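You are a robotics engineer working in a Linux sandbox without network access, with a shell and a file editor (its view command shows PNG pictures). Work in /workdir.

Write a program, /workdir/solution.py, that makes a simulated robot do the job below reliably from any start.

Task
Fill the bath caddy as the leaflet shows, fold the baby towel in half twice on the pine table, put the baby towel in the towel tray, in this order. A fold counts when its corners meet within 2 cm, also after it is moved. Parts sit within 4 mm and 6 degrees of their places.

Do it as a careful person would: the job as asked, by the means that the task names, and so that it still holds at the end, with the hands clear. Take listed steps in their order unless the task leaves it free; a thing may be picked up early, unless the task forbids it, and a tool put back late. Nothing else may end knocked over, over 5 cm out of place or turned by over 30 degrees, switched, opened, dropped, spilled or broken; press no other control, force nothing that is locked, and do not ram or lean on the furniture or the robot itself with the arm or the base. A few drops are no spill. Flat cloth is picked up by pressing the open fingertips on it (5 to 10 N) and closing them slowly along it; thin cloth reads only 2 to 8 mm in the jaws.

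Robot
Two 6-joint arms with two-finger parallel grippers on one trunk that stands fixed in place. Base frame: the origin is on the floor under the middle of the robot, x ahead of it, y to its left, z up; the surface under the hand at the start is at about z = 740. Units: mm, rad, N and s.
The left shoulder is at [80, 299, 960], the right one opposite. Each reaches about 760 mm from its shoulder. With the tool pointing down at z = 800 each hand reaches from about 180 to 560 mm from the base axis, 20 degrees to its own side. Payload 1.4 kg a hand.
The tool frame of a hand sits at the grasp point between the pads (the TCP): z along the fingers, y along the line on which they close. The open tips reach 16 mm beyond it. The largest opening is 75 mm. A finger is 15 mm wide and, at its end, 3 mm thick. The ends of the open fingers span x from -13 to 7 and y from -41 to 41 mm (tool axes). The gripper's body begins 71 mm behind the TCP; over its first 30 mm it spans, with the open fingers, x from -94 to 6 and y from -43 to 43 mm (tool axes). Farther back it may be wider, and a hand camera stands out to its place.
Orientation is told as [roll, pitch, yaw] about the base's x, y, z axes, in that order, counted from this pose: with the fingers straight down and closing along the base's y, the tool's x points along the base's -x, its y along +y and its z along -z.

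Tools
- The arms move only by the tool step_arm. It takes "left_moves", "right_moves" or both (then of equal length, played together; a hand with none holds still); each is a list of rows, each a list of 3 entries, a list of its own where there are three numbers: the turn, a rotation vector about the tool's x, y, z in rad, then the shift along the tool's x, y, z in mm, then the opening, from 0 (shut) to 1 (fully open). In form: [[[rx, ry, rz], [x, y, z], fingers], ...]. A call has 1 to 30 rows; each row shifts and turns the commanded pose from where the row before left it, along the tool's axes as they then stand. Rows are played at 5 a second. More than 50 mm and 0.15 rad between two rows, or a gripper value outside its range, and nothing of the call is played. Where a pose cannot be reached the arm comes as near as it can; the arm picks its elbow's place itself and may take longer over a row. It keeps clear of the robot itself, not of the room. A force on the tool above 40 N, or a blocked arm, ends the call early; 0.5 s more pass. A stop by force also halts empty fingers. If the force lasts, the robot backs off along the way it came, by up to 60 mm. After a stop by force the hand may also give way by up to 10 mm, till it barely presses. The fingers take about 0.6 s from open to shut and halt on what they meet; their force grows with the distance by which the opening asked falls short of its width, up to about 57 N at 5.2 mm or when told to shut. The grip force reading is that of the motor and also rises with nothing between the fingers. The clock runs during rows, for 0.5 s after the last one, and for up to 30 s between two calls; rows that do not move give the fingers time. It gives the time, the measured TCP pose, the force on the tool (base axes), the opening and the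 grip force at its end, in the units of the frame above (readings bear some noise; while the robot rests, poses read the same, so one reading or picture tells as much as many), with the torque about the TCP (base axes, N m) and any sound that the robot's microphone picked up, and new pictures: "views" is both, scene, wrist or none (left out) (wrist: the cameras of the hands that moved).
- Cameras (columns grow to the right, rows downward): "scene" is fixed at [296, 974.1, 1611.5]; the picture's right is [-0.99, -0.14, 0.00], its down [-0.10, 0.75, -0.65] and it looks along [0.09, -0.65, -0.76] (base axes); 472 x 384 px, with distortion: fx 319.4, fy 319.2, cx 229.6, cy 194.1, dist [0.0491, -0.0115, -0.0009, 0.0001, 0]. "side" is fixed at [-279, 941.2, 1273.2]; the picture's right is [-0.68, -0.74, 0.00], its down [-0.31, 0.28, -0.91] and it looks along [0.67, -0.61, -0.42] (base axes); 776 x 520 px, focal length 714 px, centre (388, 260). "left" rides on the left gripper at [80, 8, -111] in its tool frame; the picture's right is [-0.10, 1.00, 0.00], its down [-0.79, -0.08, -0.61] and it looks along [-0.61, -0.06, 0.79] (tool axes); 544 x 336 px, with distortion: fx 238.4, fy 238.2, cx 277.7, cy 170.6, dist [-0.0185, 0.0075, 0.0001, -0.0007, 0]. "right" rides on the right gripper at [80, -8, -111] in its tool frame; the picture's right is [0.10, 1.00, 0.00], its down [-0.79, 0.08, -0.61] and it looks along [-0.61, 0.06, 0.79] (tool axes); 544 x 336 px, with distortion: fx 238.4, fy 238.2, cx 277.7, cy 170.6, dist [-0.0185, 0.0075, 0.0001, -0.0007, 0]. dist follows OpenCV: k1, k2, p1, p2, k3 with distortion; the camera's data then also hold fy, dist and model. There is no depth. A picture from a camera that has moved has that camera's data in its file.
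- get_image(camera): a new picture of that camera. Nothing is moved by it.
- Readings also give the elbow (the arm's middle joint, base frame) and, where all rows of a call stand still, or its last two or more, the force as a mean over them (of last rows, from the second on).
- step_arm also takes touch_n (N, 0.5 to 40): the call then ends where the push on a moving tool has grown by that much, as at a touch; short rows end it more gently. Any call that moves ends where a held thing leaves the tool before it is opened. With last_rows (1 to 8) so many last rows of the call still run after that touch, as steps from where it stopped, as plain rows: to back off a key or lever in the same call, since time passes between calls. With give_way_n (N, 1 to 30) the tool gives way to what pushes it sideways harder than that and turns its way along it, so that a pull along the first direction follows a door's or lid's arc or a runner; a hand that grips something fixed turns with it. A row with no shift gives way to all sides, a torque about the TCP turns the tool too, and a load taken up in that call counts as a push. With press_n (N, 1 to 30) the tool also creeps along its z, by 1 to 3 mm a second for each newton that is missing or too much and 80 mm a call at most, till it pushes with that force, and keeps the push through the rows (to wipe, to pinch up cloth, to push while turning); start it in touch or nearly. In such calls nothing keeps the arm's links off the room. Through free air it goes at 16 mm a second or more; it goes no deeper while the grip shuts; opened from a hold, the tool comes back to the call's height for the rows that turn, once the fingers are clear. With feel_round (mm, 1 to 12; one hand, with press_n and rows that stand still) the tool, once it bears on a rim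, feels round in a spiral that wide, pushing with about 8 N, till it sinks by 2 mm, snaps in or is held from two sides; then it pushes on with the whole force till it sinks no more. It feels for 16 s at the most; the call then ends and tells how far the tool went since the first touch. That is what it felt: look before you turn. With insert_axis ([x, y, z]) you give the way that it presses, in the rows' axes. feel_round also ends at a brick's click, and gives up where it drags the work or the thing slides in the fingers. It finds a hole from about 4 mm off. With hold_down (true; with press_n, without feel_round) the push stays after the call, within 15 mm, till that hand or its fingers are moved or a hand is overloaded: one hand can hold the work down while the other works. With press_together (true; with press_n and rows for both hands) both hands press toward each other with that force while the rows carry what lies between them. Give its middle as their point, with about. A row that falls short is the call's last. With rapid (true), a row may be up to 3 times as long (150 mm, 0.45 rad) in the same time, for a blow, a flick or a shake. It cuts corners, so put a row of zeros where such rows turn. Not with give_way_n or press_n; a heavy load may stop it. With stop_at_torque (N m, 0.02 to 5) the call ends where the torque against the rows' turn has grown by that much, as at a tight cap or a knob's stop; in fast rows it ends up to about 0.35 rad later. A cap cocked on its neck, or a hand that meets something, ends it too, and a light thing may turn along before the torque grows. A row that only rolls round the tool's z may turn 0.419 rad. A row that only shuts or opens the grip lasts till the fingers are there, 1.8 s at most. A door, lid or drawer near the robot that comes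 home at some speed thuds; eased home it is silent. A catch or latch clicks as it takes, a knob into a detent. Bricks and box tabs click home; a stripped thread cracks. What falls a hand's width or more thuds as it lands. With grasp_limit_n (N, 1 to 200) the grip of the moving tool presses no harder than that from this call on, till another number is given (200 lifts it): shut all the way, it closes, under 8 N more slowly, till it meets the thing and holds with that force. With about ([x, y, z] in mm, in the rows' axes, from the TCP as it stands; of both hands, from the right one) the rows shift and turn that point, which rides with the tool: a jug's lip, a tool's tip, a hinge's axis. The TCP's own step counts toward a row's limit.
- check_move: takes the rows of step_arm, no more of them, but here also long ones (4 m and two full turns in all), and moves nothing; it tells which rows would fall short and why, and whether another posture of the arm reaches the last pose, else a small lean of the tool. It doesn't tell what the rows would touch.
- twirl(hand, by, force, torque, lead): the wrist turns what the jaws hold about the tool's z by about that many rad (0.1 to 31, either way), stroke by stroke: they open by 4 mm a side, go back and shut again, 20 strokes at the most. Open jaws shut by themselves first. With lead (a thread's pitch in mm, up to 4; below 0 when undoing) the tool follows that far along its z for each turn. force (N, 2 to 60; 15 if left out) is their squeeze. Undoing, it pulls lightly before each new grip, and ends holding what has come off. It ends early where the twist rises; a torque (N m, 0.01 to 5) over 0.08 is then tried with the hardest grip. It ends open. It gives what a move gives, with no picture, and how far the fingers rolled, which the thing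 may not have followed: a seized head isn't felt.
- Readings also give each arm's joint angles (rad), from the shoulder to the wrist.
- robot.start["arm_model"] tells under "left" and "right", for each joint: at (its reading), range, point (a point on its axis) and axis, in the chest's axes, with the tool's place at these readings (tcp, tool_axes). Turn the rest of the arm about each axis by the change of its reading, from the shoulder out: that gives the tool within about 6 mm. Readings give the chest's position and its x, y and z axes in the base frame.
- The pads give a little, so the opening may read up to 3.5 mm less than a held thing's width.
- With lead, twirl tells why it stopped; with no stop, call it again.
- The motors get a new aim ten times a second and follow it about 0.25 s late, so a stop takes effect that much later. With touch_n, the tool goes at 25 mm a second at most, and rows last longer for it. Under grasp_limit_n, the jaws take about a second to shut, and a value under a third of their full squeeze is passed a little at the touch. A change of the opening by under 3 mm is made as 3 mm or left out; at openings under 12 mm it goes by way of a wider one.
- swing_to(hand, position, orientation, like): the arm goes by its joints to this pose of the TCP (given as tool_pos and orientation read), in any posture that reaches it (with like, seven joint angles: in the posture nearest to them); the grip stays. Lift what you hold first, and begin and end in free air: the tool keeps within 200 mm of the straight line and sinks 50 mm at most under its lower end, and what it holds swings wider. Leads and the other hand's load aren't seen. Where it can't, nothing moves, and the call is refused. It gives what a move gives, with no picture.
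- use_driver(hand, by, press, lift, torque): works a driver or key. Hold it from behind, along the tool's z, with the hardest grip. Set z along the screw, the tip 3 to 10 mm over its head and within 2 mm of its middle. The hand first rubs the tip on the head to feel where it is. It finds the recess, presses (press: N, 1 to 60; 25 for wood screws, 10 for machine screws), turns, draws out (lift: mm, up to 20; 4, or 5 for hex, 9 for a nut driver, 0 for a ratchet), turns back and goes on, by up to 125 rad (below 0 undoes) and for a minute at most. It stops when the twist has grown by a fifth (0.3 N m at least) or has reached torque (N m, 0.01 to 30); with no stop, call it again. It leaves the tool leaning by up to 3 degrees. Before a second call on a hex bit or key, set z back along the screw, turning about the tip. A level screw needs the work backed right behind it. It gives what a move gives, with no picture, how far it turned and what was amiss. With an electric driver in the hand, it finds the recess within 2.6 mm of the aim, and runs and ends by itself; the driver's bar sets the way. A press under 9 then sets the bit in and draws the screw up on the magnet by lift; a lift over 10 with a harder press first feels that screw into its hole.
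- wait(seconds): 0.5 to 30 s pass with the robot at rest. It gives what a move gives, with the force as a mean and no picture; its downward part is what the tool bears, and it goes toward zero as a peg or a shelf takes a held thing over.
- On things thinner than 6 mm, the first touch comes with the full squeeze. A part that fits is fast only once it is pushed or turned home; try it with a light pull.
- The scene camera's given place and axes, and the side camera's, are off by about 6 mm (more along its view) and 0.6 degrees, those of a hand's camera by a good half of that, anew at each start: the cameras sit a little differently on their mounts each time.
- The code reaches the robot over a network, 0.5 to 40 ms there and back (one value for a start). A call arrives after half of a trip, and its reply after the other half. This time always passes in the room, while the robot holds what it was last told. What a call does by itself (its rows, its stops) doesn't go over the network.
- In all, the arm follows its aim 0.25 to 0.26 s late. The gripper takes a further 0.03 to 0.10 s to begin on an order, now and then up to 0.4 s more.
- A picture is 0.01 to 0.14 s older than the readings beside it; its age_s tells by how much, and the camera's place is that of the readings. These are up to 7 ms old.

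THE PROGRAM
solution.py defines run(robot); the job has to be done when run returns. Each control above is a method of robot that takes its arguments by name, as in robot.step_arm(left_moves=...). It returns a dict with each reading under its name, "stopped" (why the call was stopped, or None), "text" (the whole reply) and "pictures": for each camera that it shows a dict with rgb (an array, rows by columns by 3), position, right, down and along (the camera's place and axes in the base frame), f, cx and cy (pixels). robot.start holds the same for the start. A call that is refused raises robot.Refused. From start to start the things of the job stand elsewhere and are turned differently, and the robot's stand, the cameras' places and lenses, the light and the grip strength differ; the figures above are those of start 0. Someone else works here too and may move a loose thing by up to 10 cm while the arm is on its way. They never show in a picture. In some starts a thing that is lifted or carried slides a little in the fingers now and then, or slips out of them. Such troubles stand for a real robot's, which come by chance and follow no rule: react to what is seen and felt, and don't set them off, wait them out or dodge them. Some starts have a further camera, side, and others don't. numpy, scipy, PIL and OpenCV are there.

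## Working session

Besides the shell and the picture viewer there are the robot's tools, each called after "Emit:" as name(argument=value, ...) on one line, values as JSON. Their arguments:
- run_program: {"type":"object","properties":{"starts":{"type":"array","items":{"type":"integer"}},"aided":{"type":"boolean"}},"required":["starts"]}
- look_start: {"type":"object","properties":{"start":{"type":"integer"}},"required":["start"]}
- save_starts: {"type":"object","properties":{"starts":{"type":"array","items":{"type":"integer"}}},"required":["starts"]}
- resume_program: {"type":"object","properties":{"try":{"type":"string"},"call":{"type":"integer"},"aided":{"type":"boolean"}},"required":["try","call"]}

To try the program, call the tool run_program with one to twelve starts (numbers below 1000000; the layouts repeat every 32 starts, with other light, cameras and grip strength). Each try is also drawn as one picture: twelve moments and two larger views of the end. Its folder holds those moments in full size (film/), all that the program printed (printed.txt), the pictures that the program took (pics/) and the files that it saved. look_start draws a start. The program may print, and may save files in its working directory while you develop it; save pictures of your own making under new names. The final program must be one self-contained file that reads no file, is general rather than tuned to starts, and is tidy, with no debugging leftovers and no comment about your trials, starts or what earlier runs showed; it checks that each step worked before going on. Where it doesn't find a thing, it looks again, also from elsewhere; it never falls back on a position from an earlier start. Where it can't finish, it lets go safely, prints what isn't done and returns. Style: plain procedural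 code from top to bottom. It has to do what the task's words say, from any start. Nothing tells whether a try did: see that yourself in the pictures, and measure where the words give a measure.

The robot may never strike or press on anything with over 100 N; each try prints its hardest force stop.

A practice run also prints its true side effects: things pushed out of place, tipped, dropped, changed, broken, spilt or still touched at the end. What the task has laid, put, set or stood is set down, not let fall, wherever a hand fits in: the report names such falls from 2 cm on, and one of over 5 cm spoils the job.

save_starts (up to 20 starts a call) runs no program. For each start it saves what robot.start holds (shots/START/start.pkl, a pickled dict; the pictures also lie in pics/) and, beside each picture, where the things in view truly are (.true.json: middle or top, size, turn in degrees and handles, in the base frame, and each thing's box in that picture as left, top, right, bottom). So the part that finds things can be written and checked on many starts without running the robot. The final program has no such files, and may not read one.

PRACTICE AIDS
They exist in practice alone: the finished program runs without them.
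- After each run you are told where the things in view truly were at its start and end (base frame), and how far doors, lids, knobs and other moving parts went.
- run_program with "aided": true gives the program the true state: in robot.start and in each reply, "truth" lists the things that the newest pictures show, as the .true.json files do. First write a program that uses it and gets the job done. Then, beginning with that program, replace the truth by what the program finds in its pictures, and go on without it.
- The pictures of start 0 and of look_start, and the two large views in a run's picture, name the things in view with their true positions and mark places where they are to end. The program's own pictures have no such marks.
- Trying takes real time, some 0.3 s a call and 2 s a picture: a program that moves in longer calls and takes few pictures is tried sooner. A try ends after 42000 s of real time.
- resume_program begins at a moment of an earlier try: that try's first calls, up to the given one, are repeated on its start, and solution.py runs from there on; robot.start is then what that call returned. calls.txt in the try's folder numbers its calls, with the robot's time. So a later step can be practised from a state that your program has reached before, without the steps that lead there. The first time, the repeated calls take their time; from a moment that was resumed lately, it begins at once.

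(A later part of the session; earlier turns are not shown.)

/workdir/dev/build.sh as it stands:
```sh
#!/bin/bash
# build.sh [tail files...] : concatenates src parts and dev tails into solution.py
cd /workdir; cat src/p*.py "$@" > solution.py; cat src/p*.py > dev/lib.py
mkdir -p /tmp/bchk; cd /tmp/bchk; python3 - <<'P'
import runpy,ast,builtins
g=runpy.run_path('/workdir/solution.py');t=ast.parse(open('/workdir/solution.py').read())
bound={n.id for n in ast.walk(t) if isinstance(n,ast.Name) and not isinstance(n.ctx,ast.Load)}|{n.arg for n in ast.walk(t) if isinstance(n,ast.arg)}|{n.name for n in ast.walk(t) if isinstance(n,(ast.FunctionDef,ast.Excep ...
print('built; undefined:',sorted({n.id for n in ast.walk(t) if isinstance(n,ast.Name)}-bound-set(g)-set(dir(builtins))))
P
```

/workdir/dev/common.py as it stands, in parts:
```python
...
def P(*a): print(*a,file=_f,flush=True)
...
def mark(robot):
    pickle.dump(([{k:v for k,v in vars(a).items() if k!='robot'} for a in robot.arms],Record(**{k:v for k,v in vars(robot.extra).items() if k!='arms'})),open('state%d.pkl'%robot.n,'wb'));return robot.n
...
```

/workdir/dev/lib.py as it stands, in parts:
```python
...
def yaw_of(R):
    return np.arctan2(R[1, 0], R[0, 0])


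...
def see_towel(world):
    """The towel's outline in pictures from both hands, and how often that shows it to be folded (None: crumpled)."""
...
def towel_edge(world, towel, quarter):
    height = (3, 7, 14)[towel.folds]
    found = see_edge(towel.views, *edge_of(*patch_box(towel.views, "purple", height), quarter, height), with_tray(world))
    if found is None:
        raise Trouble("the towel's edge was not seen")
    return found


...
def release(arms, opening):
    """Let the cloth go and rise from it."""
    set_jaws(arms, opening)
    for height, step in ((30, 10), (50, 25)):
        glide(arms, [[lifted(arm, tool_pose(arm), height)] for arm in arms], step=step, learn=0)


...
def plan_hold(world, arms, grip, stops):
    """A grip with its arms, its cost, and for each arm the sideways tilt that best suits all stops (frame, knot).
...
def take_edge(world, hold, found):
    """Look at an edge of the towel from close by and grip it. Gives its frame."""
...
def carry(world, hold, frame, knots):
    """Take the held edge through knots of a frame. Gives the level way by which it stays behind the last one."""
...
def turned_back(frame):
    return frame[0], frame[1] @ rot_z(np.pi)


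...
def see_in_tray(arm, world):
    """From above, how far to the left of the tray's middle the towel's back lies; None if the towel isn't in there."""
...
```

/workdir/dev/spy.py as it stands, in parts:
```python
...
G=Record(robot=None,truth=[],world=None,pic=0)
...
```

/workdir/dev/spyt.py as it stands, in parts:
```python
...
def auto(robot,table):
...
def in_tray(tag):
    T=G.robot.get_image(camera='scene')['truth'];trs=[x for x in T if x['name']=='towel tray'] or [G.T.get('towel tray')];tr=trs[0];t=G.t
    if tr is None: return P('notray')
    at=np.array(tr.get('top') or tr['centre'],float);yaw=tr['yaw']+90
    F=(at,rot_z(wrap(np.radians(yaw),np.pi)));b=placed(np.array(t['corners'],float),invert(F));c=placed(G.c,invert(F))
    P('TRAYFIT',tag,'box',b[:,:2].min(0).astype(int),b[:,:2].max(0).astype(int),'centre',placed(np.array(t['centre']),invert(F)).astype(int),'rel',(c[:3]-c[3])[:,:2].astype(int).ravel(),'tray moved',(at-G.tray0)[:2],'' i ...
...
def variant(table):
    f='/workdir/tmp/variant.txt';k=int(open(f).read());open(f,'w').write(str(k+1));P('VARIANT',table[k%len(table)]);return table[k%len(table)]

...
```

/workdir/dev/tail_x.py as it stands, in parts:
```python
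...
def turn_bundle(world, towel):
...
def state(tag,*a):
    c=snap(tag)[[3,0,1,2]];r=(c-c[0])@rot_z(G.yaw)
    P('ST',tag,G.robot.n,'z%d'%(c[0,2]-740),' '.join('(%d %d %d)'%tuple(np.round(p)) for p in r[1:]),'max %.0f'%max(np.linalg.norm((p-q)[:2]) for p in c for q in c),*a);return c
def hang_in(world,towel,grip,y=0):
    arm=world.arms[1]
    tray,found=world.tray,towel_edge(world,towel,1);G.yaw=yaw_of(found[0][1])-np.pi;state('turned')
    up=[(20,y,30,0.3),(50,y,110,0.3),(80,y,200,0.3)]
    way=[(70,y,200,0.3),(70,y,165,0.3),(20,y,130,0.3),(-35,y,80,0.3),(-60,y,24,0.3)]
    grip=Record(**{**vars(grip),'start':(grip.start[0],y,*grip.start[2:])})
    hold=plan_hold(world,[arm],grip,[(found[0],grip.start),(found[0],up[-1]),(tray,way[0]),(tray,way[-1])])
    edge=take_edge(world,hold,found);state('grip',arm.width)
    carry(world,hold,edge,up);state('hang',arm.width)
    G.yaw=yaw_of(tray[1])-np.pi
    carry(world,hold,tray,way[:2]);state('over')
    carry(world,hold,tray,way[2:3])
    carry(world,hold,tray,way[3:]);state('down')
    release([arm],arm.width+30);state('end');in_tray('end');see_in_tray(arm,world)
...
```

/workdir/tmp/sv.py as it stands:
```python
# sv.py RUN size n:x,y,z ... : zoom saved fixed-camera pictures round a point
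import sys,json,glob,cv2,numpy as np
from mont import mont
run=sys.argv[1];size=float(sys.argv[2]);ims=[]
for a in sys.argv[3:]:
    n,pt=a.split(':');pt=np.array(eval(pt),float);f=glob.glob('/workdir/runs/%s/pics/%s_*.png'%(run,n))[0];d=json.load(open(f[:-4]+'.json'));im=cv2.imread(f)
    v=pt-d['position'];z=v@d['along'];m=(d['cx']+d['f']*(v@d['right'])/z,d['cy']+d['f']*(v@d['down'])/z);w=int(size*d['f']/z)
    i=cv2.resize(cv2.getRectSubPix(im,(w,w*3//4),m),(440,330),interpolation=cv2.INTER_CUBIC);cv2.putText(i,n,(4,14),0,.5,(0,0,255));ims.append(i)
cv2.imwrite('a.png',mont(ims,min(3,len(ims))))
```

View /workdir/tmp/a.png

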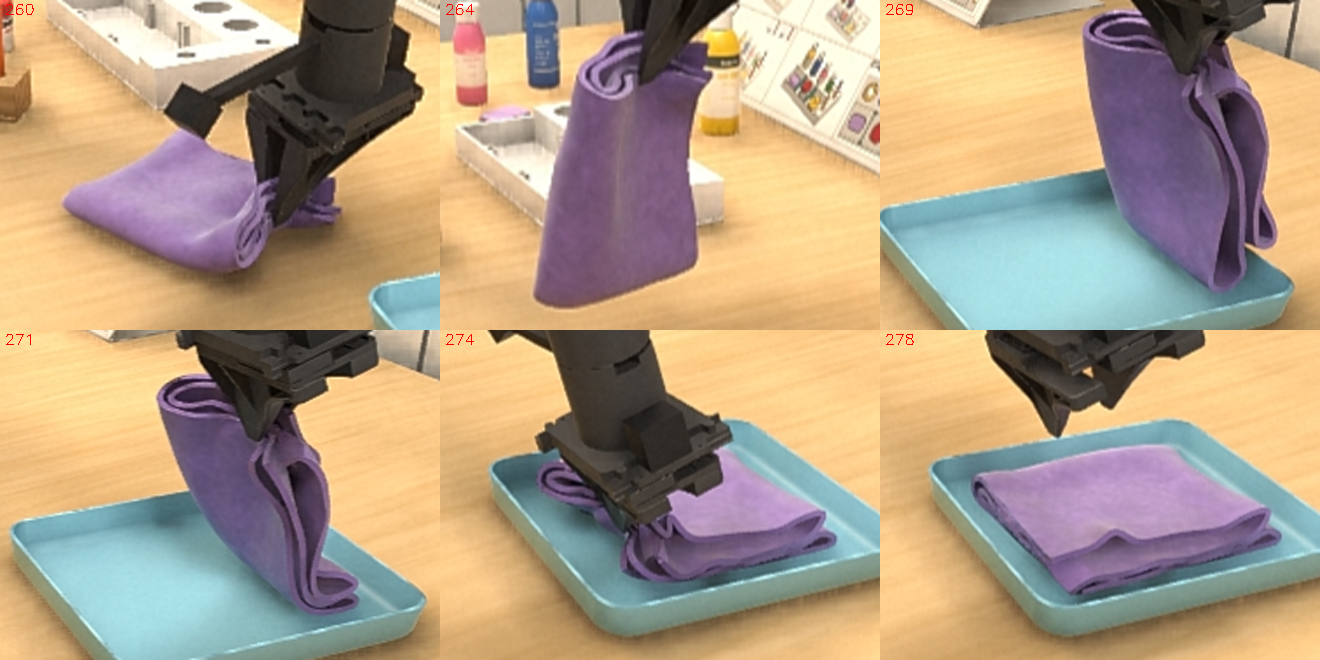

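```bash
cd /workdir/tmp && cat ts.py; for r in 076 077 078 079 093; do python3 ts.py $r; done 2>&1 | cut -c1-200
```

```text
# ts.py RUN: per start, corners in the towel's own frame at each stage
import sys,re,glob,numpy as np
np.set_printoptions(precision=0,suppress=True,linewidth=200)
def f(v): return '(%3d %3d)'%tuple(np.round(v[:2]))
for run in sys.argv[1].split(','):
  for d in sorted(glob.glob('/workdir/runs/%s*'%run),key=lambda d:int(d.split('start')[-1])):
    out=[];stage=None;yaw=0;grip='';rows=[]
    L=open(d+'/log.txt').read().split('\n')
    for i,l in enumerate(L):
        if l.startswith('STAGE'): stage=int(l.split()[1]);n=l.split()[2]
        if l.startswith(' GRIP'): grip=re.sub(r"\[\('.*",'',l[5:]).strip()
        if l.startswith(('TROUBLE','REGAIN','MESS','Error','Trace','VARIANT','TUCK','lib.','Trouble')): rows.append('    '+l[:110])
        if l.startswith('SNAP') and '[' in l and l.split()[1] in('grip','fold1','fold2','tray','jog'):
            tag=l.split()[1];c=np.array(l[l.index('[')+1:l.index(']')].split(),float).reshape(4,3)
            if tag=='fold1' or (tag=='grip' and stage==0):
                e=c[3]-c[2];yaw=np.arctan2(e[1],e[0])-np.pi/2
            a=yaw
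            if tag in('tray','jog'):
                m=next((x for x in L[:i][::-1] if x.startswith('TRAY ')),'');t=re.search(r'yaw (\S+)',m);a=np.radians(float(t.group(1))) if t else yaw
            R=np.array([[np.cos(a),-np.sin(a),0],[np.sin(a),np.cos(a),0],[0,0,1]]);r=(c-c[3])@R
            if stage==0:
                if tag=='fold1' and abs(r[0,0])<100: rows.append('  F1 @%s %s L%s R%s z%s'%(n,grip,f(r[0]),f(r[1]-r[2]),c[:2,2]-740))
            elif tag=='grip' and stage==2: pass
            elif tag=='grip' and stage==1: g1='g L%s R%s'%(f(r[0]),f(r[1]-r[2]))
            else:
                mx=max(np.linalg.norm((p-q)[:2]) for p in c for q in c)
                rows.append('  %-5s @%s L2%s L3%s L4%s z%s max %2.0f %s'%(tag,n,f(r[0]),f(r[1]),f(r[2]),c[:3,2]-740,mx,(grip+' '+g1) if tag=='fold2' else grip if tag=='tray' else ''))
        if l.startswith('TRAYFIT'): rows[-1]+=' box'+re.sub(r'\s+',' ',re.sub(r'centre.*moved','',l[15:]))[:50]
        if l.startswith('ENDS'): rows[-1]+=' '+l[l.index('['):l.index(']')+1]
    print(d.split('/')[-1]);print('\n'.join(rows))
076_start1
    VARIANT (238.0, 14.0, 17)
  F1 @73 85 [2.6, 2.3] [-0.15, 0.2] l s0.10  c0.0 L(-15  -1) R(  3  21) z[46.  9.]
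  fold2 @116 L2( -5   8) L3( -5   6) L4(-10  -7) z[ 9. 15. 22.] max 17 125 [5.6] [0.0] r s0.25 d150 c0.2 g L(-14   0) R(  8  20)
  tray  @152 L2( -4   1) L3( -5   3) L4(  5 -20) z[13. 20. 24.] max 25 165 [9.2] [0.0] r s0.30 d c0.0 box [-104 -74] [69 69] [0. 0.]  [-71.7  65.8]
  jog   @152 L2( -4   1) L3( -5   2) L4(  3 -17) z[14. 20. 26.] max 21  box [-106 -69] [74 86] [0. 0.]  [-52.2  84.8]
076_start3
    VARIANT (238.0, 14.0, 17)
  F1 @74 87 [2.3, 2.6] [-0.15, 0.2] l s0.10  c0.0 L( -6  10) R(  7  15) z[9. 9.]
  fold2 @119 L2( -7  10) L3( -2  14) L4( -6   3) z[ 9. 15. 20.] max 14 128 [4.0] [0.0] r s0.25 d60 c0.0 g L( -5   9) R( 14  14)
  tray  @155 L2( -8   1) L3( -7   6) L4(  3  -7) z[13. 19. 24.] max 16 168 [8.6] [-0.05] r s0.30 d c0.3 box [-87 -84] [79 50] [0. 0.]  [-87.   47.5]
  jog   @155 L2( -7   1) L3( -2   3) L4(  1  -8) z[13. 20. 24.] max 12  box [-103 -65] [81 88] [0. 0.]  [-44.3  83.7]
076_start5
    VARIANT (238.0, 9.0, 17)
  F1 @73 85 [2.7, 2.3] [-0.05, 0.3] l s0.10  c0.3 L(-72  25) R( -1  22) z[58. 10.]
    MESS
076_start7
    VARIANT (238.0, 14.0, 17)
  F1 @74 86 [3.5, 1.8] [0.05, 0.35] l s0.10  c0.5 L(  0   9) R(  8  14) z[10. 10.]
  fold2 @117 L2(  0   8) L3( -3  10) L4(-11  -5) z[ 9. 15. 23.] max 17 126 [5.3] [-0.1] l s0.25 d0 c1.3 g L(  0   8) R( 20  12)
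  tray  @153 L2(  0   4) L3(  0   7) L4( -6  -8) z[13. 19. 27.] max 16 166 [8.4] [0.0] r s0.30 d c0.0 box [-85 -71] [81 61] [0. 0.]  [-73.3  59.7]
  jog   @153 L2( -1   1) L3( -3   1) L4( -1 -10) z[13. 19. 30.] max 11  box [-98 -65] [89 87] [0. 0.]  [-49.7  85.3]
076_start8
    VARIANT (238.0, 9.0, 17)
  F1 @80 92 [2.4, 2.9] [-0.15, 0.2] l s0.10  c0.0 L( -9  13) R(  7  16) z[10.  9.]
  fold2 @124 L2( -9  12) L3( -2  20) L4( -8  12) z[ 8. 15. 20.] max 20 133 [5.5] [-0.15] r s0.25 d120 c3.3 g L(-10  12) R( 12  16)
  tray  @160 L2( -8   7) L3(  4  13) L4(  5  -4) z[12. 18. 22.] max 17 173 [9.9] [-0.05] r s0.30 d c0.1 box [-77 -81] [86 52] [0. 0.]  [-81.7  54.3]
  jog   @160 L2(-11   3) L3( -1  14) L4(  7  -3) z[12. 18. 22.] max 18  box [-77 -70] [89 70] [0. 0.]  [-69.2  65.8]
076_start14
    VARIANT (222.0, 14.0, 17)
    REGAIN 84 left stopped in row 6 (right hand): the force on the tool passed its limit at 48 N (the readings are
    REGAIN 85 right stopped in row 6 (right hand): the force on the tool passed its limit at 48 N (the readings ar
    TROUBLE 86 stopped in row 6 (right hand): the force on the tool passed its limit at 48 N (the readings are fro
    REGAIN 119 left stopped in row 6 (right hand): the force on the tool passed its limit at 46 N (the readings ar
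    REGAIN 120 right stopped in row 6 (right hand): the force on the tool passed its limit at 46 N (the readings a
    TROUBLE 121 stopped in row 6 (right hand): the force on the tool passed its limit at 46 N (the readings are fr
    REGAIN 154 left stopped in row 6 (right hand): the force on the tool passed its limit at 42 N (the readings ar
    REGAIN 155 right stopped in row 6 (right hand): the force on the tool passed its limit at 42 N (the readings a
    TROUBLE 156 stopped in row 6 (right hand): the force on the tool passed its limit at 42 N (the readings are fr
    REGAIN 189 left stopped in row 6 (right hand): the force on the tool passed its limit at 42 N (the readings ar
    REGAIN 190 right stopped in row 6 (right hand): the force on the tool passed its limit at 42 N (the readings a
    TROUBLE 191 stopped in row 6 (right hand): the force on the tool passed its limit at 42 N (the readings are fr
    REGAIN 224 left stopped in row 6 (right hand): the force on the tool passed its limit at 45 N (the readings ar
    REGAIN 225 right stopped in row 6 (right hand): the force on the tool passed its limit at 45 N (the readings a
    TROUBLE 226 stopped in row 6 (right hand): the force on the tool passed its limit at 45 N (the readings are fr
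076_start18
    VARIANT (222.0, 14.0, 17)
    REGAIN 113 left stopped in row 1 (left hand): the force on the tool passed its limit at 60 N (the readings are
    REGAIN 114 right stopped in row 1 (left hand): the force on the tool passed its limit at 60 N (the readings ar
  F1 @100 116 [2.3, 2.6] [-0.15, 0.2] l s0.10  c0.0 L( -7  14) R( 18  24) z[11. 20.]
    TUCK 8.508136886637924
  fold2 @148 L2( -8  11) L3( -2  25) L4(-25   1) z[ 8.  3. 34.] max 33 157 [5.9] [0.0] l s0.07 d0 c0.0 g L( -8  12) R( 20 -16)
  tray  @184 L2( -7   4) L3( -2  16) L4(-14  -6) z[12.  7. 36.] max 25 197 [8.6] [-0.05] r s0.30 d c0.1 box [-86 -74] [86 51] [0. 1.]  [-82.4  53.1]
  jog   @184 L2( -6   5) L3(  1  11) L4(-13  -4) z[14.  9. 36.] max 21  box [-93 -59] [79 86] [0. 1.]  [-50.6  84.9]
076_start19
    VARIANT (238.0, 14.0, 0)
    REGAIN 29 left None [  5.8  22.5 -24.   22.8 -13.8  17.8]
  F1 @83 96 [2.3, 2.1] [-0.15, 0.15] l s0.10  c0.0 L(-10  14) R( 11  22) z[10.  8.]
  fold2 @127 L2(-11  13) L3(  1  19) L4( -7  14) z[ 8. 13. 20.] max 19 136 [4.2] [-0.1] r s0.25 d120 c1.3 g L(-11  13) R( 16  21)
  tray  @163 L2( -9   7) L3(  4  13) L4( 11  -3) z[13. 17. 22.] max 23 176 [8.6] [-0.2] r s0.30 d c1.3 box [-76 -79] [82 56] [0. 0.]  [-78.9  56.6]
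  jog   @163 L2(-11   4) L3(  0  14) L4( 11   1) z[13. 17. 22.] max 23  box [-82 -74] [87 74] [0. 0.]  [-63.3  69.7]
076_start20
    VARIANT (238.0, 14.0, 0)
  F1 @77 90 [2.4, 2.5] [-0.15, 0.15] l s0.10  c0.0 L( -5   4) R(  3   9) z[11.  9.]
  fold2 @122 L2( -5   0) L3(  2  19) L4( -5  -3) z[ 9. 13. 24.] max 23 131 [4.3] [0.0] r s0.25 d60 c0.0 g L( -7   1) R(  2   4)
  tray  @158 L2( -3  -3) L3( -9  14) L4( 10 -10) z[13. 18. 25.] max 31 171 [8.1] [-0.25] r s0.30 d c3.1 box [-97 -85] [80 61] [0. 0.]  [-92.8  52.2]
  jog   @158 L2( -4  -3) L3( -1   2) L4(  6 -12) z[14. 17. 32.] max 16  box [-105 -65] [83 88] [0. 0.]  [-48.  86.]
076_start25
    VARIANT (238.0, 14.0, 0)
  F1 @101 113 [2.9, 2.2] [0.0, 0.4] l s0.10  c0.8 L( -2  14) R( 13  25) z[11. 10.]
  fold2 @145 L2( -2  11) L3(  7  18) L4( -8  12) z[ 8. 13. 22.] max 20 154 [3.8] [-0.05] r s0.25 d120 c1.2 g L( -2  12) R( 23  16)
  tray  @181 L2( -1   7) L3(  8  15) L4(  4  -1) z[12. 17. 25.] max 17 194 [9.0] [0.0] r s0.30 d c0.0 box [-79 -76] [86 62] [0. 0.]  [-74.7  62.8]
  jog   @181 L2( -3   7) L3(  7   8) L4(  5   1) z[12. 17. 27.] max 11  box [-91 -55] [84 87] [0. 0.]  [-46.6  86.4]
076_start28
    VARIANT (222.0, 14.0, 17)
    REGAIN 86 left stopped in row 1 (right hand): the force on the tool passed its limit at 49 N (the readings are
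    REGAIN 87 right stopped in row 1 (right hand): the force on the tool passed its limit at 49 N (the readings ar
  F1 @73 89 [2.6, 3.2] [0.1, 0.7] l s0.10  c32.0 L( -5   8) R( 13  15) z[10. 20.]
  fold2 @121 L2( -5   8) L3(  1  18) L4(-18   3) z[ 8.  6. 24.] max 24 130 [5.8] [0.0] r s0.25 d90 c0.0 g L( -6   8) R( 22  12)
  tray  @157 L2( -5   2) L3(  1  12) L4(-11  -6) z[12. 13. 27.] max 22 170 [8.4] [0.0] r s0.30 d c0.0 box [-90 -71] [79 65] [0. 0.]  [-73.5  61.5]
  jog   @157 L2( -4  -3) L3(  1   1) L4( -6  -9) z[15. 14. 34.] max 13  box [-102 -58] [83 87] [0. 0.]  [-45.7  86.8]
076_start31
    VARIANT (238.0, 9.0, 17)
  F1 @73 85 [3.3, 1.7] [0.0, 0.35] l s0.10  c0.5 L( -9  13) R( 12  20) z[10.  9.]
  fold2 @116 L2(-11  12) L3(  3   9) L4(-14   9) z[ 9. 13. 21.] max 17 125 [5.3] [-0.1] r s0.25 d150 c1.6 g L(-11  13) R( 18  19)
  tray  @152 L2(-16   3) L3( -5  10) L4( -1  -6) z[14. 19. 26.] max 17 165 [8.2] [-0.3] r s0.30 d c2.8 box [-88 -87] [87 56] [0. 0.]  [-86.9  48.6]
  jog   @152 L2(-12   1) L3(  2   3) L4( -1  -6) z[14. 19. 29.] max 14  box [-100 -69] [90 88] [0. 0.]  [-46.6  84.4]
077_start0
  F1 @73 85 [2.3, 2.3] [-0.1, 0.3] l s0.10  c0.3 L(-11   9) R(  4  20) z[11.  9.]
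  fold2 @123 L2(-10   8) L3(  1  -7) L4( -2 -10) z[10. 14. 21.] max 20 132 [6.6] [-0.05] r s0.25 d120 c0.3 g L(-11   7) R(  7  19)
  tray  @163 L2( -9   1) L3(  8 -19) L4( 14 -28) z[14. 17. 24.] max 37 176 [8.4] [-0.05] r s0.30 d c0.1 box [-84 -89] [92 58] [0. 0.]  [-85.3]
  jog   @163 L2( -9   1) L3(  6 -16) L4( 11 -27) z[14. 18. 25.] max 35  box [-86 -47] [82 85] [0. 0.]  [-44.7]
077_start4
  F1 @101 113 [4.3, 2.2] [0.0, 0.4] l s0.10  c0.8 L(-48   2) R(-32  22) z[36. 36.]
  fold2 @151 L2( 10  -1) L3( 31 -32) L4( 14 -38) z[ 5.  6. 21.] max 45 160 [5.6] [0.0] r s0.25 d120 c0.2 g L(-52   1) R(-21  16)
  tray  @191 L2(  1   7) L3( 34   6) L4( 29 -16) z[12. 17. 24.] max 36 204 [7.8] [-0.1] r s0.30 d c0.4 box [-77 -58] [87 69] [ 0. -1.]  [-62.4]
  jog   @191 L2(  9   1) L3( 33  -2) L4( 18 -17) z[11. 29. 30.] max 33  box [-83 -51] [85 84] [ 0. -1.]  [-44.3]
077_start8
  F1 @74 86 [2.4, 3.1] [-0.15, 0.15] l s0.10  c0.0 L(-10   7) R(  2  12) z[10.  9.]
  fold2 @124 L2(-11   7) L3( -3   1) L4( -6  -9) z[10. 16. 21.] max 16 133 [5.5] [-0.2] l s0.25 d0 c3.6 g L(-11   7) R(  7  12)
    REGAIN 171 right None [ -3.4  52.3 -69.7  12.6 -15.3   6.9]
  tray  @164 L2(-11   8) L3( -6   5) L4(-11 -11) z[14. 21. 25.] max 19 178 [7.3] [-0.1] r s0.30 d c0.3 box [-100 -83] [79 62] [0. 0.]  [-74.7]
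  jog   @164 L2(-14   2) L3( -8   3) L4( -4 -10) z[16. 22. 25.] max 15  box [-104 -78] [83 86] [0. 0.]  [-52.5]
  jog   @164 L2(-14   1) L3( -9   3) L4( -5  -8) z[17. 26. 26.] max 15  box [-106 -78] [86 86] [0. 0.]  [-51.3]
  jog   @164 L2(-15   2) L3(-10   3) L4( -5  -7) z[18. 27. 27.] max 15  box [-106 -78] [88 86] [0. 0.]  [-51.2]
077_start10
  F1 @73 86 [2.4, 2.4] [-0.15, 0.15] l s0.10  c0.0 L( -4   7) R(  3  12) z[10. 10.]
    TUCK 9.655549896012268
  fold2 @123 L2( -6   6) L3(  1  21) L4(  4   9) z[ 8. 12. 20.] max 21 132 [8.8] [-0.05] l s0.18 d0 c0.1 g L( -5   6) R(  5  10)
  tray  @163 L2( -4   5) L3(  1  19) L4(  9   6) z[12. 16. 24.] max 19 176 [9.4] [0.0] r s0.30 d c0.0 box [-82 -81] [85 54] [0. 0.]  [-79.]
  jog   @163 L2( -6   5) L3(  1  14) L4(  8   5) z[14. 16. 29.] max 14  box [-91 -62] [85 87] [0. 0.]  [-49.7]
077_start12
  F1 @106 118 [3.5, 2.4] [-0.1, 0.25] l s0.10  c0.1 L(-10  10) R(  4  19) z[10.  9.]
  fold2 @155 L2(-11  10) L3( -6   9) L4( -6  -3) z[ 9. 15. 22.] max 15 164 [4.3] [-0.05] l s0.25 d0 c0.4 g L(-10  10) R( 10  18)
  tray  @195 L2( -7   8) L3( -3   7) L4( -5 -15) z[14. 20. 24.] max 23 208 [8.2] [0.0] r s0.30 d c0.0 box [-87 -77] [79 56] [0. 0.]  [-77.]
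  jog   @195 L2(-10   1) L3( -6   1) L4(  3 -15) z[14. 20. 24.] max 20  box [-99 -56] [80 86] [0. 0.]  [-46.3]
077_start14
    REGAIN 84 left stopped in row 3 (right hand): the force on the tool passed its limit at 40 N (the readings are
    REGAIN 85 right stopped in row 3 (right hand): the force on the tool passed its limit at 40 N (the readings ar
  F1 @73 88 [2.5, 2.2] [0.15, 0.7] l s0.10  c5.3 L(-10   5) R(  1  14) z[11. 11.]
    TUCK 0.6295951890509528
  fold2 @126 L2( -9   3) L3(-11  21) L4(-15  -7) z[ 9. 13. 25.] max 28 135 [6.7] [-0.05] r s0.12 d90 c0.5 g L(-11   5) R(  1   8)
  tray  @166 L2( -8  -1) L3( -7  16) L4( -6 -15) z[13. 18. 28.] max 31 179 [8.4] [0.0] r s0.30 d c0.0 box [-84 -80] [76 61] [0. 0.]  [-82.4]
  jog   @166 L2( -7  -2) L3( -9   2) L4(  2 -15) z[16. 19. 33.] max 20  box [-100 -65] [86 85] [0. 0.]  [-49.1]
077_start17
  F1 @74 86 [3.4, 2.6] [-0.15, 0.25] l s0.10  c0.2 L( -7   5) R(  0  10) z[11.  9.]
  fold2 @124 L2( -8   0) L3(  6   0) L4(  5 -24) z[ 9. 15. 20.] max 27 133 [5.6] [0.0] r s0.25 d90 c0.1 g L( -8   1) R( -3   7)
  tray  @164 L2( -6  -3) L3(  6   1) L4( 15 -32) z[13. 19. 22.] max 36 177 [8.6] [0.0] r s0.30 d c0.0 box [-87 -86] [86 52] [0. 0.]  [-84.1]
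  jog   @164 L2( -6   1) L3(  6   2) L4( 19 -24) z[13. 19. 22.] max 35  box [-102 -50] [81 88] [0. 0.]  [-47.1]
077_start18
  F1 @100 113 [2.3, 2.0] [-0.15, 0.15] l s0.10  c0.0 L( -6   3) R(  2   7) z[10. 10.]
  fold2 @151 L2( -7   3) L3( -6   4) L4( -8 -11) z[ 9. 15. 21.] max 15 160 [6.3] [0.0] l s0.25 d0 c0.0 g L( -7   3) R(  4   7)
  tray  @191 L2( -7   0) L3( -6   4) L4(  2 -15) z[13. 18. 25.] max 21 204 [6.9] [-0.1] r s0.30 d c0.2 box [-87 -75] [78 58] [0. 0.]  [-80.1]
  jog   @191 L2( -7   1) L3( -5   2) L4(  3 -14) z[13. 19. 25.] max 18  box [-102 -64] [84 87] [0. 0.]  [-50.7]
077_start19
    REGAIN 29 left None [  2.8  23.  -26.9  23.  -16.3  17.3]
  F1 @80 92 [3.4, 1.8] [-0.15, 0.15] l s0.10  c0.0 L( -7   8) R(  9  17) z[12.  9.]
  fold2 @130 L2( -7   8) L3( -5  10) L4(-13  -3) z[11. 17. 27.] max 15 139 [4.9] [-0.05] r s0.20 d120 c1.2 g L( -7   9) R( 13  14)
  tray  @170 L2( -5   7) L3( -3  10) L4( -7  -7) z[16. 22. 32.] max 17 183 [8.1] [-0.2] r s0.30 d c1.4 box [-91 -76] [79 61] [0. 0.]  [-76.8]
  jog   @170 L2( -7   7) L3( -5   9) L4( -5  -8) z[16. 22. 32.] max 17  box [-91 -76] [80 61] [0. 0.]  [-77.7]
  jog   @170 L2( -9   2) L3( -6   4) L4( -4 -10) z[17. 23. 32.] max 14  box [-101 -71] [89 84] [0. 0.]  [-53.2]
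  jog   @170 L2( -8   1) L3( -6   3) L4( -4 -10) z[17. 23. 32.] max 13  box [-101 -70] [90 85] [0. 0.]  [-51.]
077_start20
  F1 @77 90 [2.4, 3.4] [-0.15, 0.15] l s0.10  c0.0 L( -5   5) R(  5  15) z[10. 10.]
  fold2 @128 L2( -7   1) L3( -2   9) L4(-12 -12) z[10. 16. 23.] max 23 137 [6.5] [0.0] r s0.25 d60 c0.0 g L( -8   1) R(  6  11)
  tray  @168 L2( -3  -6) L3( -4   6) L4(  7 -16) z[13. 19. 26.] max 25 181 [8.5] [-0.25] r s0.30 d c3.2 box [-89 -85] [80 52] [0. 0.]  [-93.6]
  jog   @168 L2( -5   1) L3( -1   2) L4(  5 -14) z[14. 20. 32.] max 18  box [-106 -70] [82 88] [0. 0.]  [-46.7]
077_start22
  F1 @73 85 [2.4, 2.4] [-0.15, 0.2] l s0.10  c0.0 L(-11  11) R(  8  19) z[9. 9.]
  fold2 @122 L2(-11  10) L3( -1  -1) L4( -6  -7) z[ 9. 15. 21.] max 18 131 [5.5] [-0.1] l s0.25 d0 c1.3 g L(-12  11) R( 12  18)
  tray  @162 L2(-14   5) L3( -4   4) L4(  3  -9) z[13. 19. 25.] max 22 175 [7.9] [-0.2] r s0.30 d c1.0 box [-86 -70] [81 60] [0. 0.]  [-72.5]
  jog   @162 L2(-10   4) L3( -3   4) L4(  2 -10) z[13. 19. 25.] max 18  box [-94 -57] [85 87] [0. 0.]  [-49.3]
077_start31
  F1 @73 85 [3.3, 1.7] [-0.05, 0.3] l s0.10  c0.3 L( -8   4) R(  4  11) z[11. 10.]
  fold2 @122 L2( -9   4) L3(-10   5) L4(-13  -7) z[10. 16. 23.] max 15 131 [4.0] [-0.15] l s0.25 d0 c2.0 g L( -9   4) R(  7  11)
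  tray  @162 L2( -7  -4) L3(-12   0) L4( -2 -18) z[14. 19. 26.] max 20 175 [6.9] [-0.3] r s0.30 d c2.8 box [-85 -70] [84 58] [0. 0.]  [-77.8]
  jog   @162 L2( -8   0) L3(-11   2) L4( -7 -16) z[13. 19. 28.] max 18  box [-95 -63] [89 86] [0. 0.]  [-49.5]
078_start1
    REGAIN 710 left None [  21.6   61.6  -10.4 -179.9  -16.4   42.6]
    REGAIN 711 right None [ -8.3  24.2 -19.9   2.3  -2.5  -3. ]
    TROUBLE 712 the arms fell short of their goal
  fold2 @734 L2(-141  36) L3(-64  25) L4(-32   9) z[32. 50.  9.] max 145 743 [6.6] [-0.1] l s0.25 d0 c1.0 g L(-145  34) R(-65  30)
  tray  @774 L2(-133 -12) L3(-50  -5) L4(-18 -14) z[19. 14. 14.] max 134 787 [12.5] [0.0] r s0.30 d c0.0 box [-93 -64] [95 66] [0. 0.]  [-70.5]
  jog   @774 L2(-136  -5) L3(-52   1) L4(-19  -8) z[19. 14. 14.] max 136  box [-101 -45] [95 86] [0. 0.]  [-43.3]
078_start5
    REGAIN 638 left None [  35.7   64.   -13.7 -208.   -77.2   69.8]
    REGAIN 639 right None [ -8.9  26.2 -21.9   0.9  16.7  -5.3]
    TROUBLE 640 the arms fell short of their goal
    REGAIN 647 left None [  9.2 -43.3  15.1 118.3  -6.5 -52.9]
    REGAIN 649 left None [  6.2 -46.1  18.7 126.5  13.2 -48.3]
  fold2 @664 L2(-42  26) L3( -7   5) L4( -8   9) z[ 9.  6. 14.] max 49 673 [5.3] [0.0] r s0.25 d120 c0.0 g L(-42  25) R( 14  31)
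  tray  @704 L2(-43  11) L3( -1  -8) L4(  3  -7) z[14. 13. 18.] max 49 717 [8.7] [0.0] r s0.30 d c0.0 box [-87 -84] [98 48] [0. 0.]  [-78.9]
  jog   @704 L2(-41   6) L3( -1  -5) L4(  6  -7) z[14. 13. 17.] max 48  box [-97 -44] [93 81] [0. 0.]  [-45.2]
078_start7
    REGAIN 170 left None [ -0.2  62.  -84.5  59.3 -22.5 -13.3]
  F1 @665 678 [3.7, 2.4] [-0.15, 0.15] l s0.10  c0.0 L( -6  10) R(  8  17) z[10.  9.]
  fold2 @715 L2( -6  10) L3(-11  11) L4(-15  -4) z[10. 17. 21.] max 16 724 [5.5] [-0.1] l s0.25 d0 c0.9 g L( -6   9) R( 12  14)
  tray  @755 L2( -5   7) L3( -8  10) L4(-12  -7) z[14. 21. 25.] max 18 768 [7.7] [0.0] r s0.30 d c0.0 box [-91 -68] [80 62] [0. 0.]  [-70.1]
  jog   @755 L2( -6   1) L3(-11   2) L4( -7  -7) z[14. 23. 26.] max 12  box [-100 -60] [85 86] [0. 0.]  [-45.7]
078_start8

078_start9
    REGAIN 239 left stopped in row 5 (left hand): the held thing left the tool; the commanded pose is now the meas
  F1 @687 699 [3.4, 2.5] [-0.15, 0.25] l s0.10  c0.1 L( -2   0) R( -3   6) z[12. 11.]
  fold2 @737 L2( -1  -7) L3(  1  22) L4( 13  -7) z[ 9.  3. 19.] max 32 746 [5.5] [0.0] r s0.25 d120 c0.2 g L( -2   0) R(  0   1)
    REGAIN 801 right None [   3.8 -107.9  121.3  -72.8   45.4   21.2]
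    TROUBLE 802 the arms fell short of their goal
078_start11
    REGAIN 298 left None [ -4.9 -65.8  27.4  -5.4 -20.6 -16.7]
078_start15

078_start19
    REGAIN 29 left None [  6.4  21.7 -23.5  21.4 -11.9  19.4]
078_start21
  F1 @592 604 [3.1, 2.4] [-0.15, 0.25] l s0.10  c0.1 L( -7   4) R(  2  11) z[10. 10.]
  fold2 @642 L2( -8   4) L3( -9   3) L4(-10  -8) z[10. 16. 23.] max 13 651 [4.1] [-0.05] r s0.25 d90 c0.3 g L( -9   4) R(  7  11)
  tray  @682 L2( -5   8) L3( -2   8) L4( -6 -19) z[14. 20. 25.] max 27 695 [7.8] [0.0] r s0.30 d c0.0 box [-90 -74] [76 60] [0. 0.]  [-76.1]
  jog   @682 L2( -8   2) L3( -5   2) L4(  8 -14) z[14. 20. 27.] max 22  box [-104 -61] [82 86] [0. 0.]  [-47.4]
078_start23

078_start24
  F1 @589 601 [3.6, 2.3] [-0.15, 0.25] l s0.10  c0.1 L( -5  12) R(  6  20) z[8. 9.]
  fold2 @638 L2( -6  11) L3(  2  -1) L4( -3  -6) z[ 9. 15. 22.] max 17 647 [6.6] [-0.05] r s0.25 d120 c0.5 g L( -6  11) R( 10  17)
  tray  @678 L2( -5   6) L3(  3  -1) L4(  1 -15) z[12. 19. 25.] max 22 691 [7.9] [0.0] r s0.30 d c0.0 box [-86 -85] [92 56] [0. 0.]  [-83.5]
  jog   @678 L2( -4   2) L3(  2   2) L4(  4 -13) z[12. 19. 25.] max 17  box [-99 -54] [78 87] [0. 0.]  [-44.9]
078_start27
  F1 @696 708 [2.2, 2.2] [-0.15, 0.2] l s0.10  c0.0 L(-12  12) R(  2  19) z[10. 10.]
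  fold2 @745 L2(-13  10) L3(  1   7) L4( -1  -1) z[ 9. 13. 20.] max 16 754 [4.1] [0.0] r s0.25 d120 c0.3 g L(-13  11) R(  7  17)
  tray  @785 L2(-13   1) L3(  0   2) L4( 10 -14) z[13. 17. 23.] max 27 798 [8.5] [0.0] r s0.30 d c0.0 box [-80 -84] [90 46] [0. 0.]  [-83.8]
  jog   @785 L2(-12   0) L3(  0   2) L4( 11 -13) z[13. 17. 24.] max 27  box [-91 -53] [88 88] [0. 0.]  [-45.9]
079_start1
    TUCK 12.000000000000002
    TUCK 12.000000000000002
    TUCK 11.999999999999998
    TUCK 12.000000000000002
  F1 @201 213 [3.6, 2.3] [-0.15, 0.2] l s0.10  c0.0 L(-13   1) R( -4   9) z[42. 10.]
  fold2 @250 L2(-13   1) L3( -2   0) L4(  2 -11) z[33. 39. 31.] max 20 259 [5.0] [-0.1] l s0.25 d0 c1.1 g L(-12   2) R( -2   9)
  tray  @290 L2( -5  -3) L3(  1   0) L4( 27 -29) z[13. 19. 16.] max 41 303 [8.2] [0.0] r s0.30 d c0.0 box [-100 -76] [76 62] [0. 0.]  [-78.6]
  jog   @290 L2( -6   0) L3( -1   1) L4( 24 -24) z[13. 19. 17.] max 38  box [-107 -65] [82 88] [0. 0.]  [-50.9]
079_start3
  F1 @74 87 [3.6, 2.3] [-0.15, 0.2] l s0.10  c0.0 L( -4   7) R(  6  15) z[11.  9.]
  fold2 @125 L2( -3   7) L3( -5   7) L4( -7  -4) z[11. 18. 23.] max 12 134 [5.3] [0.0] r s0.25 d60 c0.1 g L( -4   7) R( 12  13)
  tray  @165 L2( -6   1) L3( -7   4) L4(  3  -9) z[15. 22. 26.] max 16 178 [8.2] [-0.05] r s0.30 d c0.3 box [-75 -86] [88 47] [0. 0.]  [-89.2]
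  jog   @165 L2( -4   1) L3( -5   2) L4(  1  -9) z[16. 22. 25.] max 13  box [-93 -53] [84 86] [0. 0.]  [-42.4]
079_start4
    TUCK 12.0
    REGAIN 158 left None [  44.6  112.8   29.7 -114.8   17.8   31.3]
    REGAIN 159 right None [-11.8  34.9 -19.4   2.7  -0.1 -14.7]
    TROUBLE 160 the arms fell short of their goal
    REGAIN 162 left None [   5.7  113.7   76.5 -100.9   45.6   -8.7]
    REGAIN 163 right None [ -1.3  27.4  12.1 -14.6   2.   -1.5]
    Traceback (most recent call last):
079_start5
    TUCK 12.0
    TUCK 12.000000000000002
    TUCK 12.0
    TUCK 12.000000000000002
  F1 @201 214 [2.7, 1.9] [0.05, 0.35] l s0.10  c0.5 L(-52  20) R(  7  19) z[72. 10.]
    Traceback (most recent call last):
079_start18
  F1 @100 113 [2.3, 2.6] [-0.15, 0.15] l s0.10  c0.0 L( -6   8) R(  4  12) z[10.  9.]
  fold2 @151 L2( -7   8) L3( -3   3) L4(-10  -2) z[10. 15. 21.] max 11 160 [5.6] [0.0] l s0.24 d0 c0.0 g L( -7   8) R(  9  11)
  tray  @191 L2( -8   5) L3( -3   5) L4(  1 -11) z[14. 19. 24.] max 18 204 [6.9] [-0.15] r s0.30 d c0.5 box [-87 -86] [87 55] [0. 0.]  [-84.6]
  jog   @191 L2( -8   4) L3( -3   5) L4(  0 -11) z[14. 20. 25.] max 18  box [-99 -60] [77 88] [0. 0.]  [-47.8]
079_start23
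  F1 @73 86 [2.7, 1.9] [0.2, 0.7] l s0.10  c29.9 L( -5   7) R(  4  14) z[11. 10.]
    TUCK 7.6271683195507896
  fold2 @124 L2( -7   7) L3(  5  19) L4(  6   7) z[ 8. 12. 23.] max 19 133 [8.1] [0.0] r s0.08 d120 c0.1 g L( -8   7) R(  7  11)
    TUCK 3.4588966498360647
  tray  @164 L2( -6   4) L3( 10  10) L4(  9 -10) z[12. 17. 25.] max 21 177 [9.2] [0.0] r s0.30 d c0.0 box [-91 -75] [83 59] [ 1. -2.]  [-75.3]
  jog   @164 L2( -6   2) L3(  4  11) L4( 14  -3) z[13. 17. 27.] max 20  box [-85 -55] [79 87] [ 1. -2.]  [-48.6]
079_start26
  F1 @74 86 [2.4, 2.0] [-0.05, 0.3] l s0.10  c0.4 L( -7   5) R(  5  13) z[11. 10.]
  fold2 @123 L2( -8   5) L3( -6   4) L4( -8  -9) z[10. 16. 22.] max 14 132 [3.7] [-0.05] r s0.25 d150 c0.6 g L( -7   5) R( 11  12)
  tray  @163 L2( -5   6) L3(  0   6) L4(-10 -12) z[14. 19. 26.] max 21 176 [7.8] [-0.05] r s0.30 d c0.1 box [-87 -75] [79 57] [0. 0.]  [-78.9]
  jog   @163 L2( -8   1) L3( -2   2) L4(  3 -15) z[14. 19. 28.] max 19  box [-102 -64] [83 87] [0. 0.]  [-45.8]
079_start30
  F1 @78 91 [2.4, 2.9] [-0.15, 0.2] l s0.10  c0.0 L( -8   9) R(  5  15) z[10. 10.]
  fold2 @129 L2( -9   5) L3(  0   6) L4( -9 -10) z[10. 15. 21.] max 18 138 [5.5] [-0.05] r s0.25 d120 c0.2 g L( -9   6) R( 12   9)
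  tray  @169 L2( -7   3) L3(  2   6) L4(  1 -24) z[14. 20. 25.] max 30 182 [7.9] [-0.2] r s0.30 d c0.9 box [-88 -76] [81 63] [0. 0.]  [-75.7]
  jog   @169 L2( -8   1) L3( -1   2) L4( 10 -20) z[14. 20. 25.] max 27  box [-98 -61] [88 88] [0. 0.]  [-52.]
  jog   @169 L2( -8   1) L3( -2   2) L4( 11 -18) z[14. 23. 25.] max 26  box [-98 -60] [91 88] [0. 0.]  [-49.5]
093_start6
  F1 @621 633 [2.5, 2.3] [-0.15, 0.25] l s0.10  c0.1 L( -8  15) R( 15  26) z[ 9. 11.]
  fold2 @671 L2( -8  14) L3(  0   5) L4(-18   3) z[ 9. 14. 22.] max 18 680 [7.9] [-0.05] r s0.25 d120 c0.2 g L( -8  14) R( 21  21)
  tray  @711 L2( -8   8) L3(  0   5) L4( -6  -9) z[13. 18. 25.] max 17 724 [8.0] [0.0] r s0.30 d c0.0 box [-86 -74] [84 58] [0. 0.]  [-73.4]
  jog   @711 L2( -6   2) L3(  0   2) L4( -3  -9) z[13. 19. 26.] max 11  box [-97 -58] [83 87] [0. 0.]  [-46.7]
093_start8
  F1 @973 985 [4.0, 2.0] [-0.15, 0.15] l s0.10  c0.0 L( -2  13) R( 17  22) z[10.  6.]
  fold2 @1023 L2( -2  11) L3( 17   5) L4(  6  -7) z[11. 13. 23.] max 21 1032 [4.8] [-0.15] r s0.25 d120 c3.7 g L( -3  12) R( 20  15)
  tray  @1063 L2( -4   6) L3( 15   1) L4(  9 -19) z[15. 18. 24.] max 29 1076 [8.8] [-0.05] r s0.30 d c0.1 box [-99 -71] [81 62] [0. 0.]  [-74.2]
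  jog   @1063 L2( -6   4) L3( 13   5) L4( 16 -14) z[15. 18. 24.] max 28  box [-102 -70] [85 74] [0. 0.]  [-68.1]
  jog   @1063 L2( -5   1) L3( 14   2) L4( 17 -10) z[15. 19. 29.] max 25  box [-106 -61] [88 88] [0. 0.]  [-47.5]
093_start9
  F1 @757 769 [3.4, 2.5] [-0.15, 0.25] l s0.10  c0.1 L( -1   6) R(  4  12) z[12.  9.]
  fold2 @807 L2( -1   6) L3(  3   2) L4(  0 -11) z[11. 17. 22.] max 17 816 [5.9] [-0.05] r s0.25 d120 c0.2 g L(  0   6) R(  9  13)
  tray  @847 L2(  0   1) L3(  8   3) L4( 18 -21) z[15. 22. 25.] max 28 860 [8.0] [-0.1] r s0.30 d c0.3 box [-79 -84] [97 60] [0. 0.] 
    REGAIN 875 right None [ 52.9 -47.4  74.9 -54.5  70.3  27.9] [-81.6]
  jog   @847 L2(  0   1) L3(  8   1) L4( 13 -21) z[15. 22. 25.] max 26  box [-95 -46] [79 87] [0. 0.]  [-45.6]
093_start11
    Error: CAP
093_start12
  F1 @808 820 [2.9, 2.6] [-0.15, 0.2] l s0.10  c0.0 L( -6  13) R(  9  21) z[10.  8.]
  fold2 @857 L2( -6  13) L3( -6  13) L4(-13   0) z[ 9. 17. 22.] max 14 866 [4.6] [-0.05] l s0.25 d0 c0.5 g L( -6  13) R( 16   9)
  tray  @897 L2( -5   8) L3( -3   9) L4( -9  -7) z[13. 20. 26.] max 17 910 [8.6] [0.0] r s0.30 d c0.0 box [-85 -81] [79 53] [0. 0.]  [-79.]
  jog   @897 L2( -6   1) L3( -5   2) L4( -3 -11) z[13. 20. 26.] max 13  box [-99 -62] [83 85] [0. 0.]  [-47.8]
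093_start13
  F1 @665 677 [3.2, 2.3] [-0.15, 0.25] l s0.10  c0.1 L( -5  11) R(  9  21) z[11.  9.]
  fold2 @714 L2( -5  11) L3(  3   3) L4( -4  -7) z[11. 16. 23.] max 18 723 [5.1] [-0.05] r s0.25 d120 c0.3 g L( -5  11) R( 15  18)
  tray  @754 L2( -4   6) L3(  3   1) L4( -1 -13) z[15. 20. 27.] max 19 767 [8.5] [-0.1] r s0.30 d c0.5 box [-86 -69] [86 61] [0. 0.]  [-70.1]
  jog   @754 L2( -6   1) L3(  3   2) L4(  6 -12) z[16. 22. 27.] max 17  box [-96 -56] [88 88] [0. 0.]  [-48.7]
093_start14
  F1 @662 674 [3.4, 2.4] [-0.15, 0.25] l s0.10  c0.1 L( -2  10) R( 11  21) z[11.  9.]
  fold2 @711 L2( -2  10) L3(  4   3) L4( -4 -11) z[11. 17. 23.] max 21 720 [4.9] [-0.05] r s0.25 d120 c0.3 g L( -3  10) R( 15  18)
  tray  @751 L2( -3   7) L3(  4   5) L4( -1 -17) z[15. 21. 26.] max 24 764 [8.8] [0.0] r s0.30 d c0.0 box [-80 -78] [90 58] [0. 0.]  [-77.8]
  jog   @751 L2( -3   3) L3(  3   3) L4(  4 -16) z[15. 21. 27.] max 20  box [-96 -50] [80 87] [0. 0.]  [-47.4]
093_start15
  F1 @844 856 [3.2, 2.4] [-0.15, 0.25] l s0.10  c0.1 L( -3   9) R(  6  14) z[11. 10.]
    TUCK 7.359578397530235
  fold2 @893 L2( -3   8) L3(  1   7) L4(-10 -13) z[11. 17. 34.] max 23 902 [6.4] [-0.05] r s0.18 d120 c1.0 g L( -3   9) R( 14  11)
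    TUCK 4.879549401154449
  tray  @933 L2( -5   6) L3(  0   8) L4( -4 -15) z[14. 20. 37.] max 23 946 [8.0] [0.0] r s0.30 d c0.0 box [-81 -85] [89 49] [0. 0.]  [-83.9]
  jog   @933 L2( -4   1) L3(  0   2) L4( -2 -16) z[15. 21. 37.] max 18  box [-98 -59] [84 88] [0. 0.]  [-45.9]
093_start19
    REGAIN 29 left None [  4.8  22.3 -27.8  23.  -14.4  22.2]
093_start20

093_start23
  F1 @694 706 [3.0, 1.9] [-0.05, 0.3] l s0.10  c0.3 L( 15   4) R( 18  10) z[11.  4.]
  fold2 @744 L2( 14   1) L3( 28   3) L4(  3 -22) z[ 5. 10. 27.] max 36 753 [4.1] [-0.05] r s0.25 d120 c0.4 g L( 14   4) R( 29   2)
  tray  @784 L2( 14  -7) L3( 29 -10) L4(  0 -23) z[10. 13. 29.] max 32 797 [8.1] [0.0] r s0.30 d c0.0 box [-85 -71] [98 55] [0. 0.]  [-77.]
  jog   @784 L2( 16   0) L3( 30   1) L4( 11 -16) z[10. 14. 28.] max 30  box [-98 -42] [81 87] [0. 0.]  [-44.4]
093_start34
    REGAIN 171 left stopped in row 5 (left hand): the held thing left the tool; the commanded pose is now the meas
    REGAIN 546 left stopped in row 5 (left hand): the held thing left the tool; the commanded pose is now the meas
  F1 @689 701 [2.6, 2.4] [-0.15, 0.25] l s0.10  c0.1 L(-12  14) R( 10  29) z[13.  8.]
  fold2 @739 L2(-12  17) L3( -8  21) L4(-19  23) z[ 8. 14. 21.] max 30 748 [4.6] [-0.05] r s0.25 d120 c0.4 g L(-13  16) R( 13  22)
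    REGAIN 768 right None [ -0.5 -33.9   5.6  25.4 -47.   14.2]
  tray  @780 L2( -9  19) L3( -5  24) L4( -4  20) z[12. 19. 24.] max 25 793 [8.3] [-0.05] r s0.30 d c0.2 box [-90 -80] [84 60] [0. 0.]  [-80.8]
  jog   @780 L2(-15  11) L3(-13  13) L4(-10  13) z[11. 22. 28.] max 18  box [-106 -70] [88 88] [0. 0.]  [-50.1]
```

```bash
cd /workdir && python3 - <<'E'
s=open('dev/tail_x.py').read()
i=s.index('def hang_in')
s=s[:i]+'''def hang_in(world,towel,opening=66.,start=46,scoop=.26,advance=25,y=-12,flip=1,tilt=.3,way=((70,200),(70,165),(20,130),(-35,80),(-60,24)),more=30,depth=9.):
    arm=world.arms[1]
    grip=Record(opening=opening, start=(start, y, 0, scoop), depth=depth, advance=advance, least=5.0, upright=20, splay=0, apart=0, taut=0)
    tray,found=world.tray if flip>0 else turned_back(world.tray),towel_edge(world,towel,1);G.yaw=yaw_of(found[0][1])-np.pi;state('turned')
    up=[(20,y,30,scoop),(50,y,110,0.3),(80,y,200,0.3 if flip>0 else 0)]
    way=[(x*flip,y,h,(tilt if h<100 else .3)*flip) for x,h in way]
    hold=plan_hold(world,[arm],grip,[(found[0],grip.start),(found[0],up[-1]),(tray,way[0]),(tray,way[-1])])
    edge=take_edge(world,hold,found);state('grip',arm.width)
    carry(world,hold,edge,up)
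    G.yaw=yaw_of(tray[1])-np.pi
    carry(world,hold,tray,way[:2])
    G.yaw=yaw_of(world.tray[1])-np.pi
    carry(world,hold,tray,way[2:]);state('down')
    release([arm],arm.width+more);state('end');in_tray('end');see_in_tray(arm,world)
def run(robot):
    robot,L,Rt=auto(robot,TABLE_);world=robot.extra;G.tray0=world.tray[0]
    try:
        towel=see_towel(world)
        if towel.size[0]>towel.size[1]:
            G.yaw=yaw_of(towel.frame[1]);state('start')
            turn_bundle(world,towel);P('MARK',mark(robot))
            towel=see_towel(world)
        towel.folds=2
        hang_in(world,towel,**variant(VARS))
    except Exception: P(traceback.format_exc()[-600:])
TABLE_=[('096_start30',194),('079_start23',164),('079_start26',163),('079_start18',191),('079_start3',165),('096_start30',213)]
VARS=[dict(flip=-1),dict(y=-35),dict(way=((95,200),(85,160),(20,120),(-30,60),(-45,36),(-72,34))),dict(scoop=.55,opening=46.,start=36,advance=20,tilt=.55)]
'''
open('dev/tail_x.py','w').write(s)
E
echo 0 > tmp/variant.txt; dev/build.sh dev/common.py dev/spy.py dev/spyt.py dev/tail_x.py
```

```text
built; undefined: ['RESUME']
```

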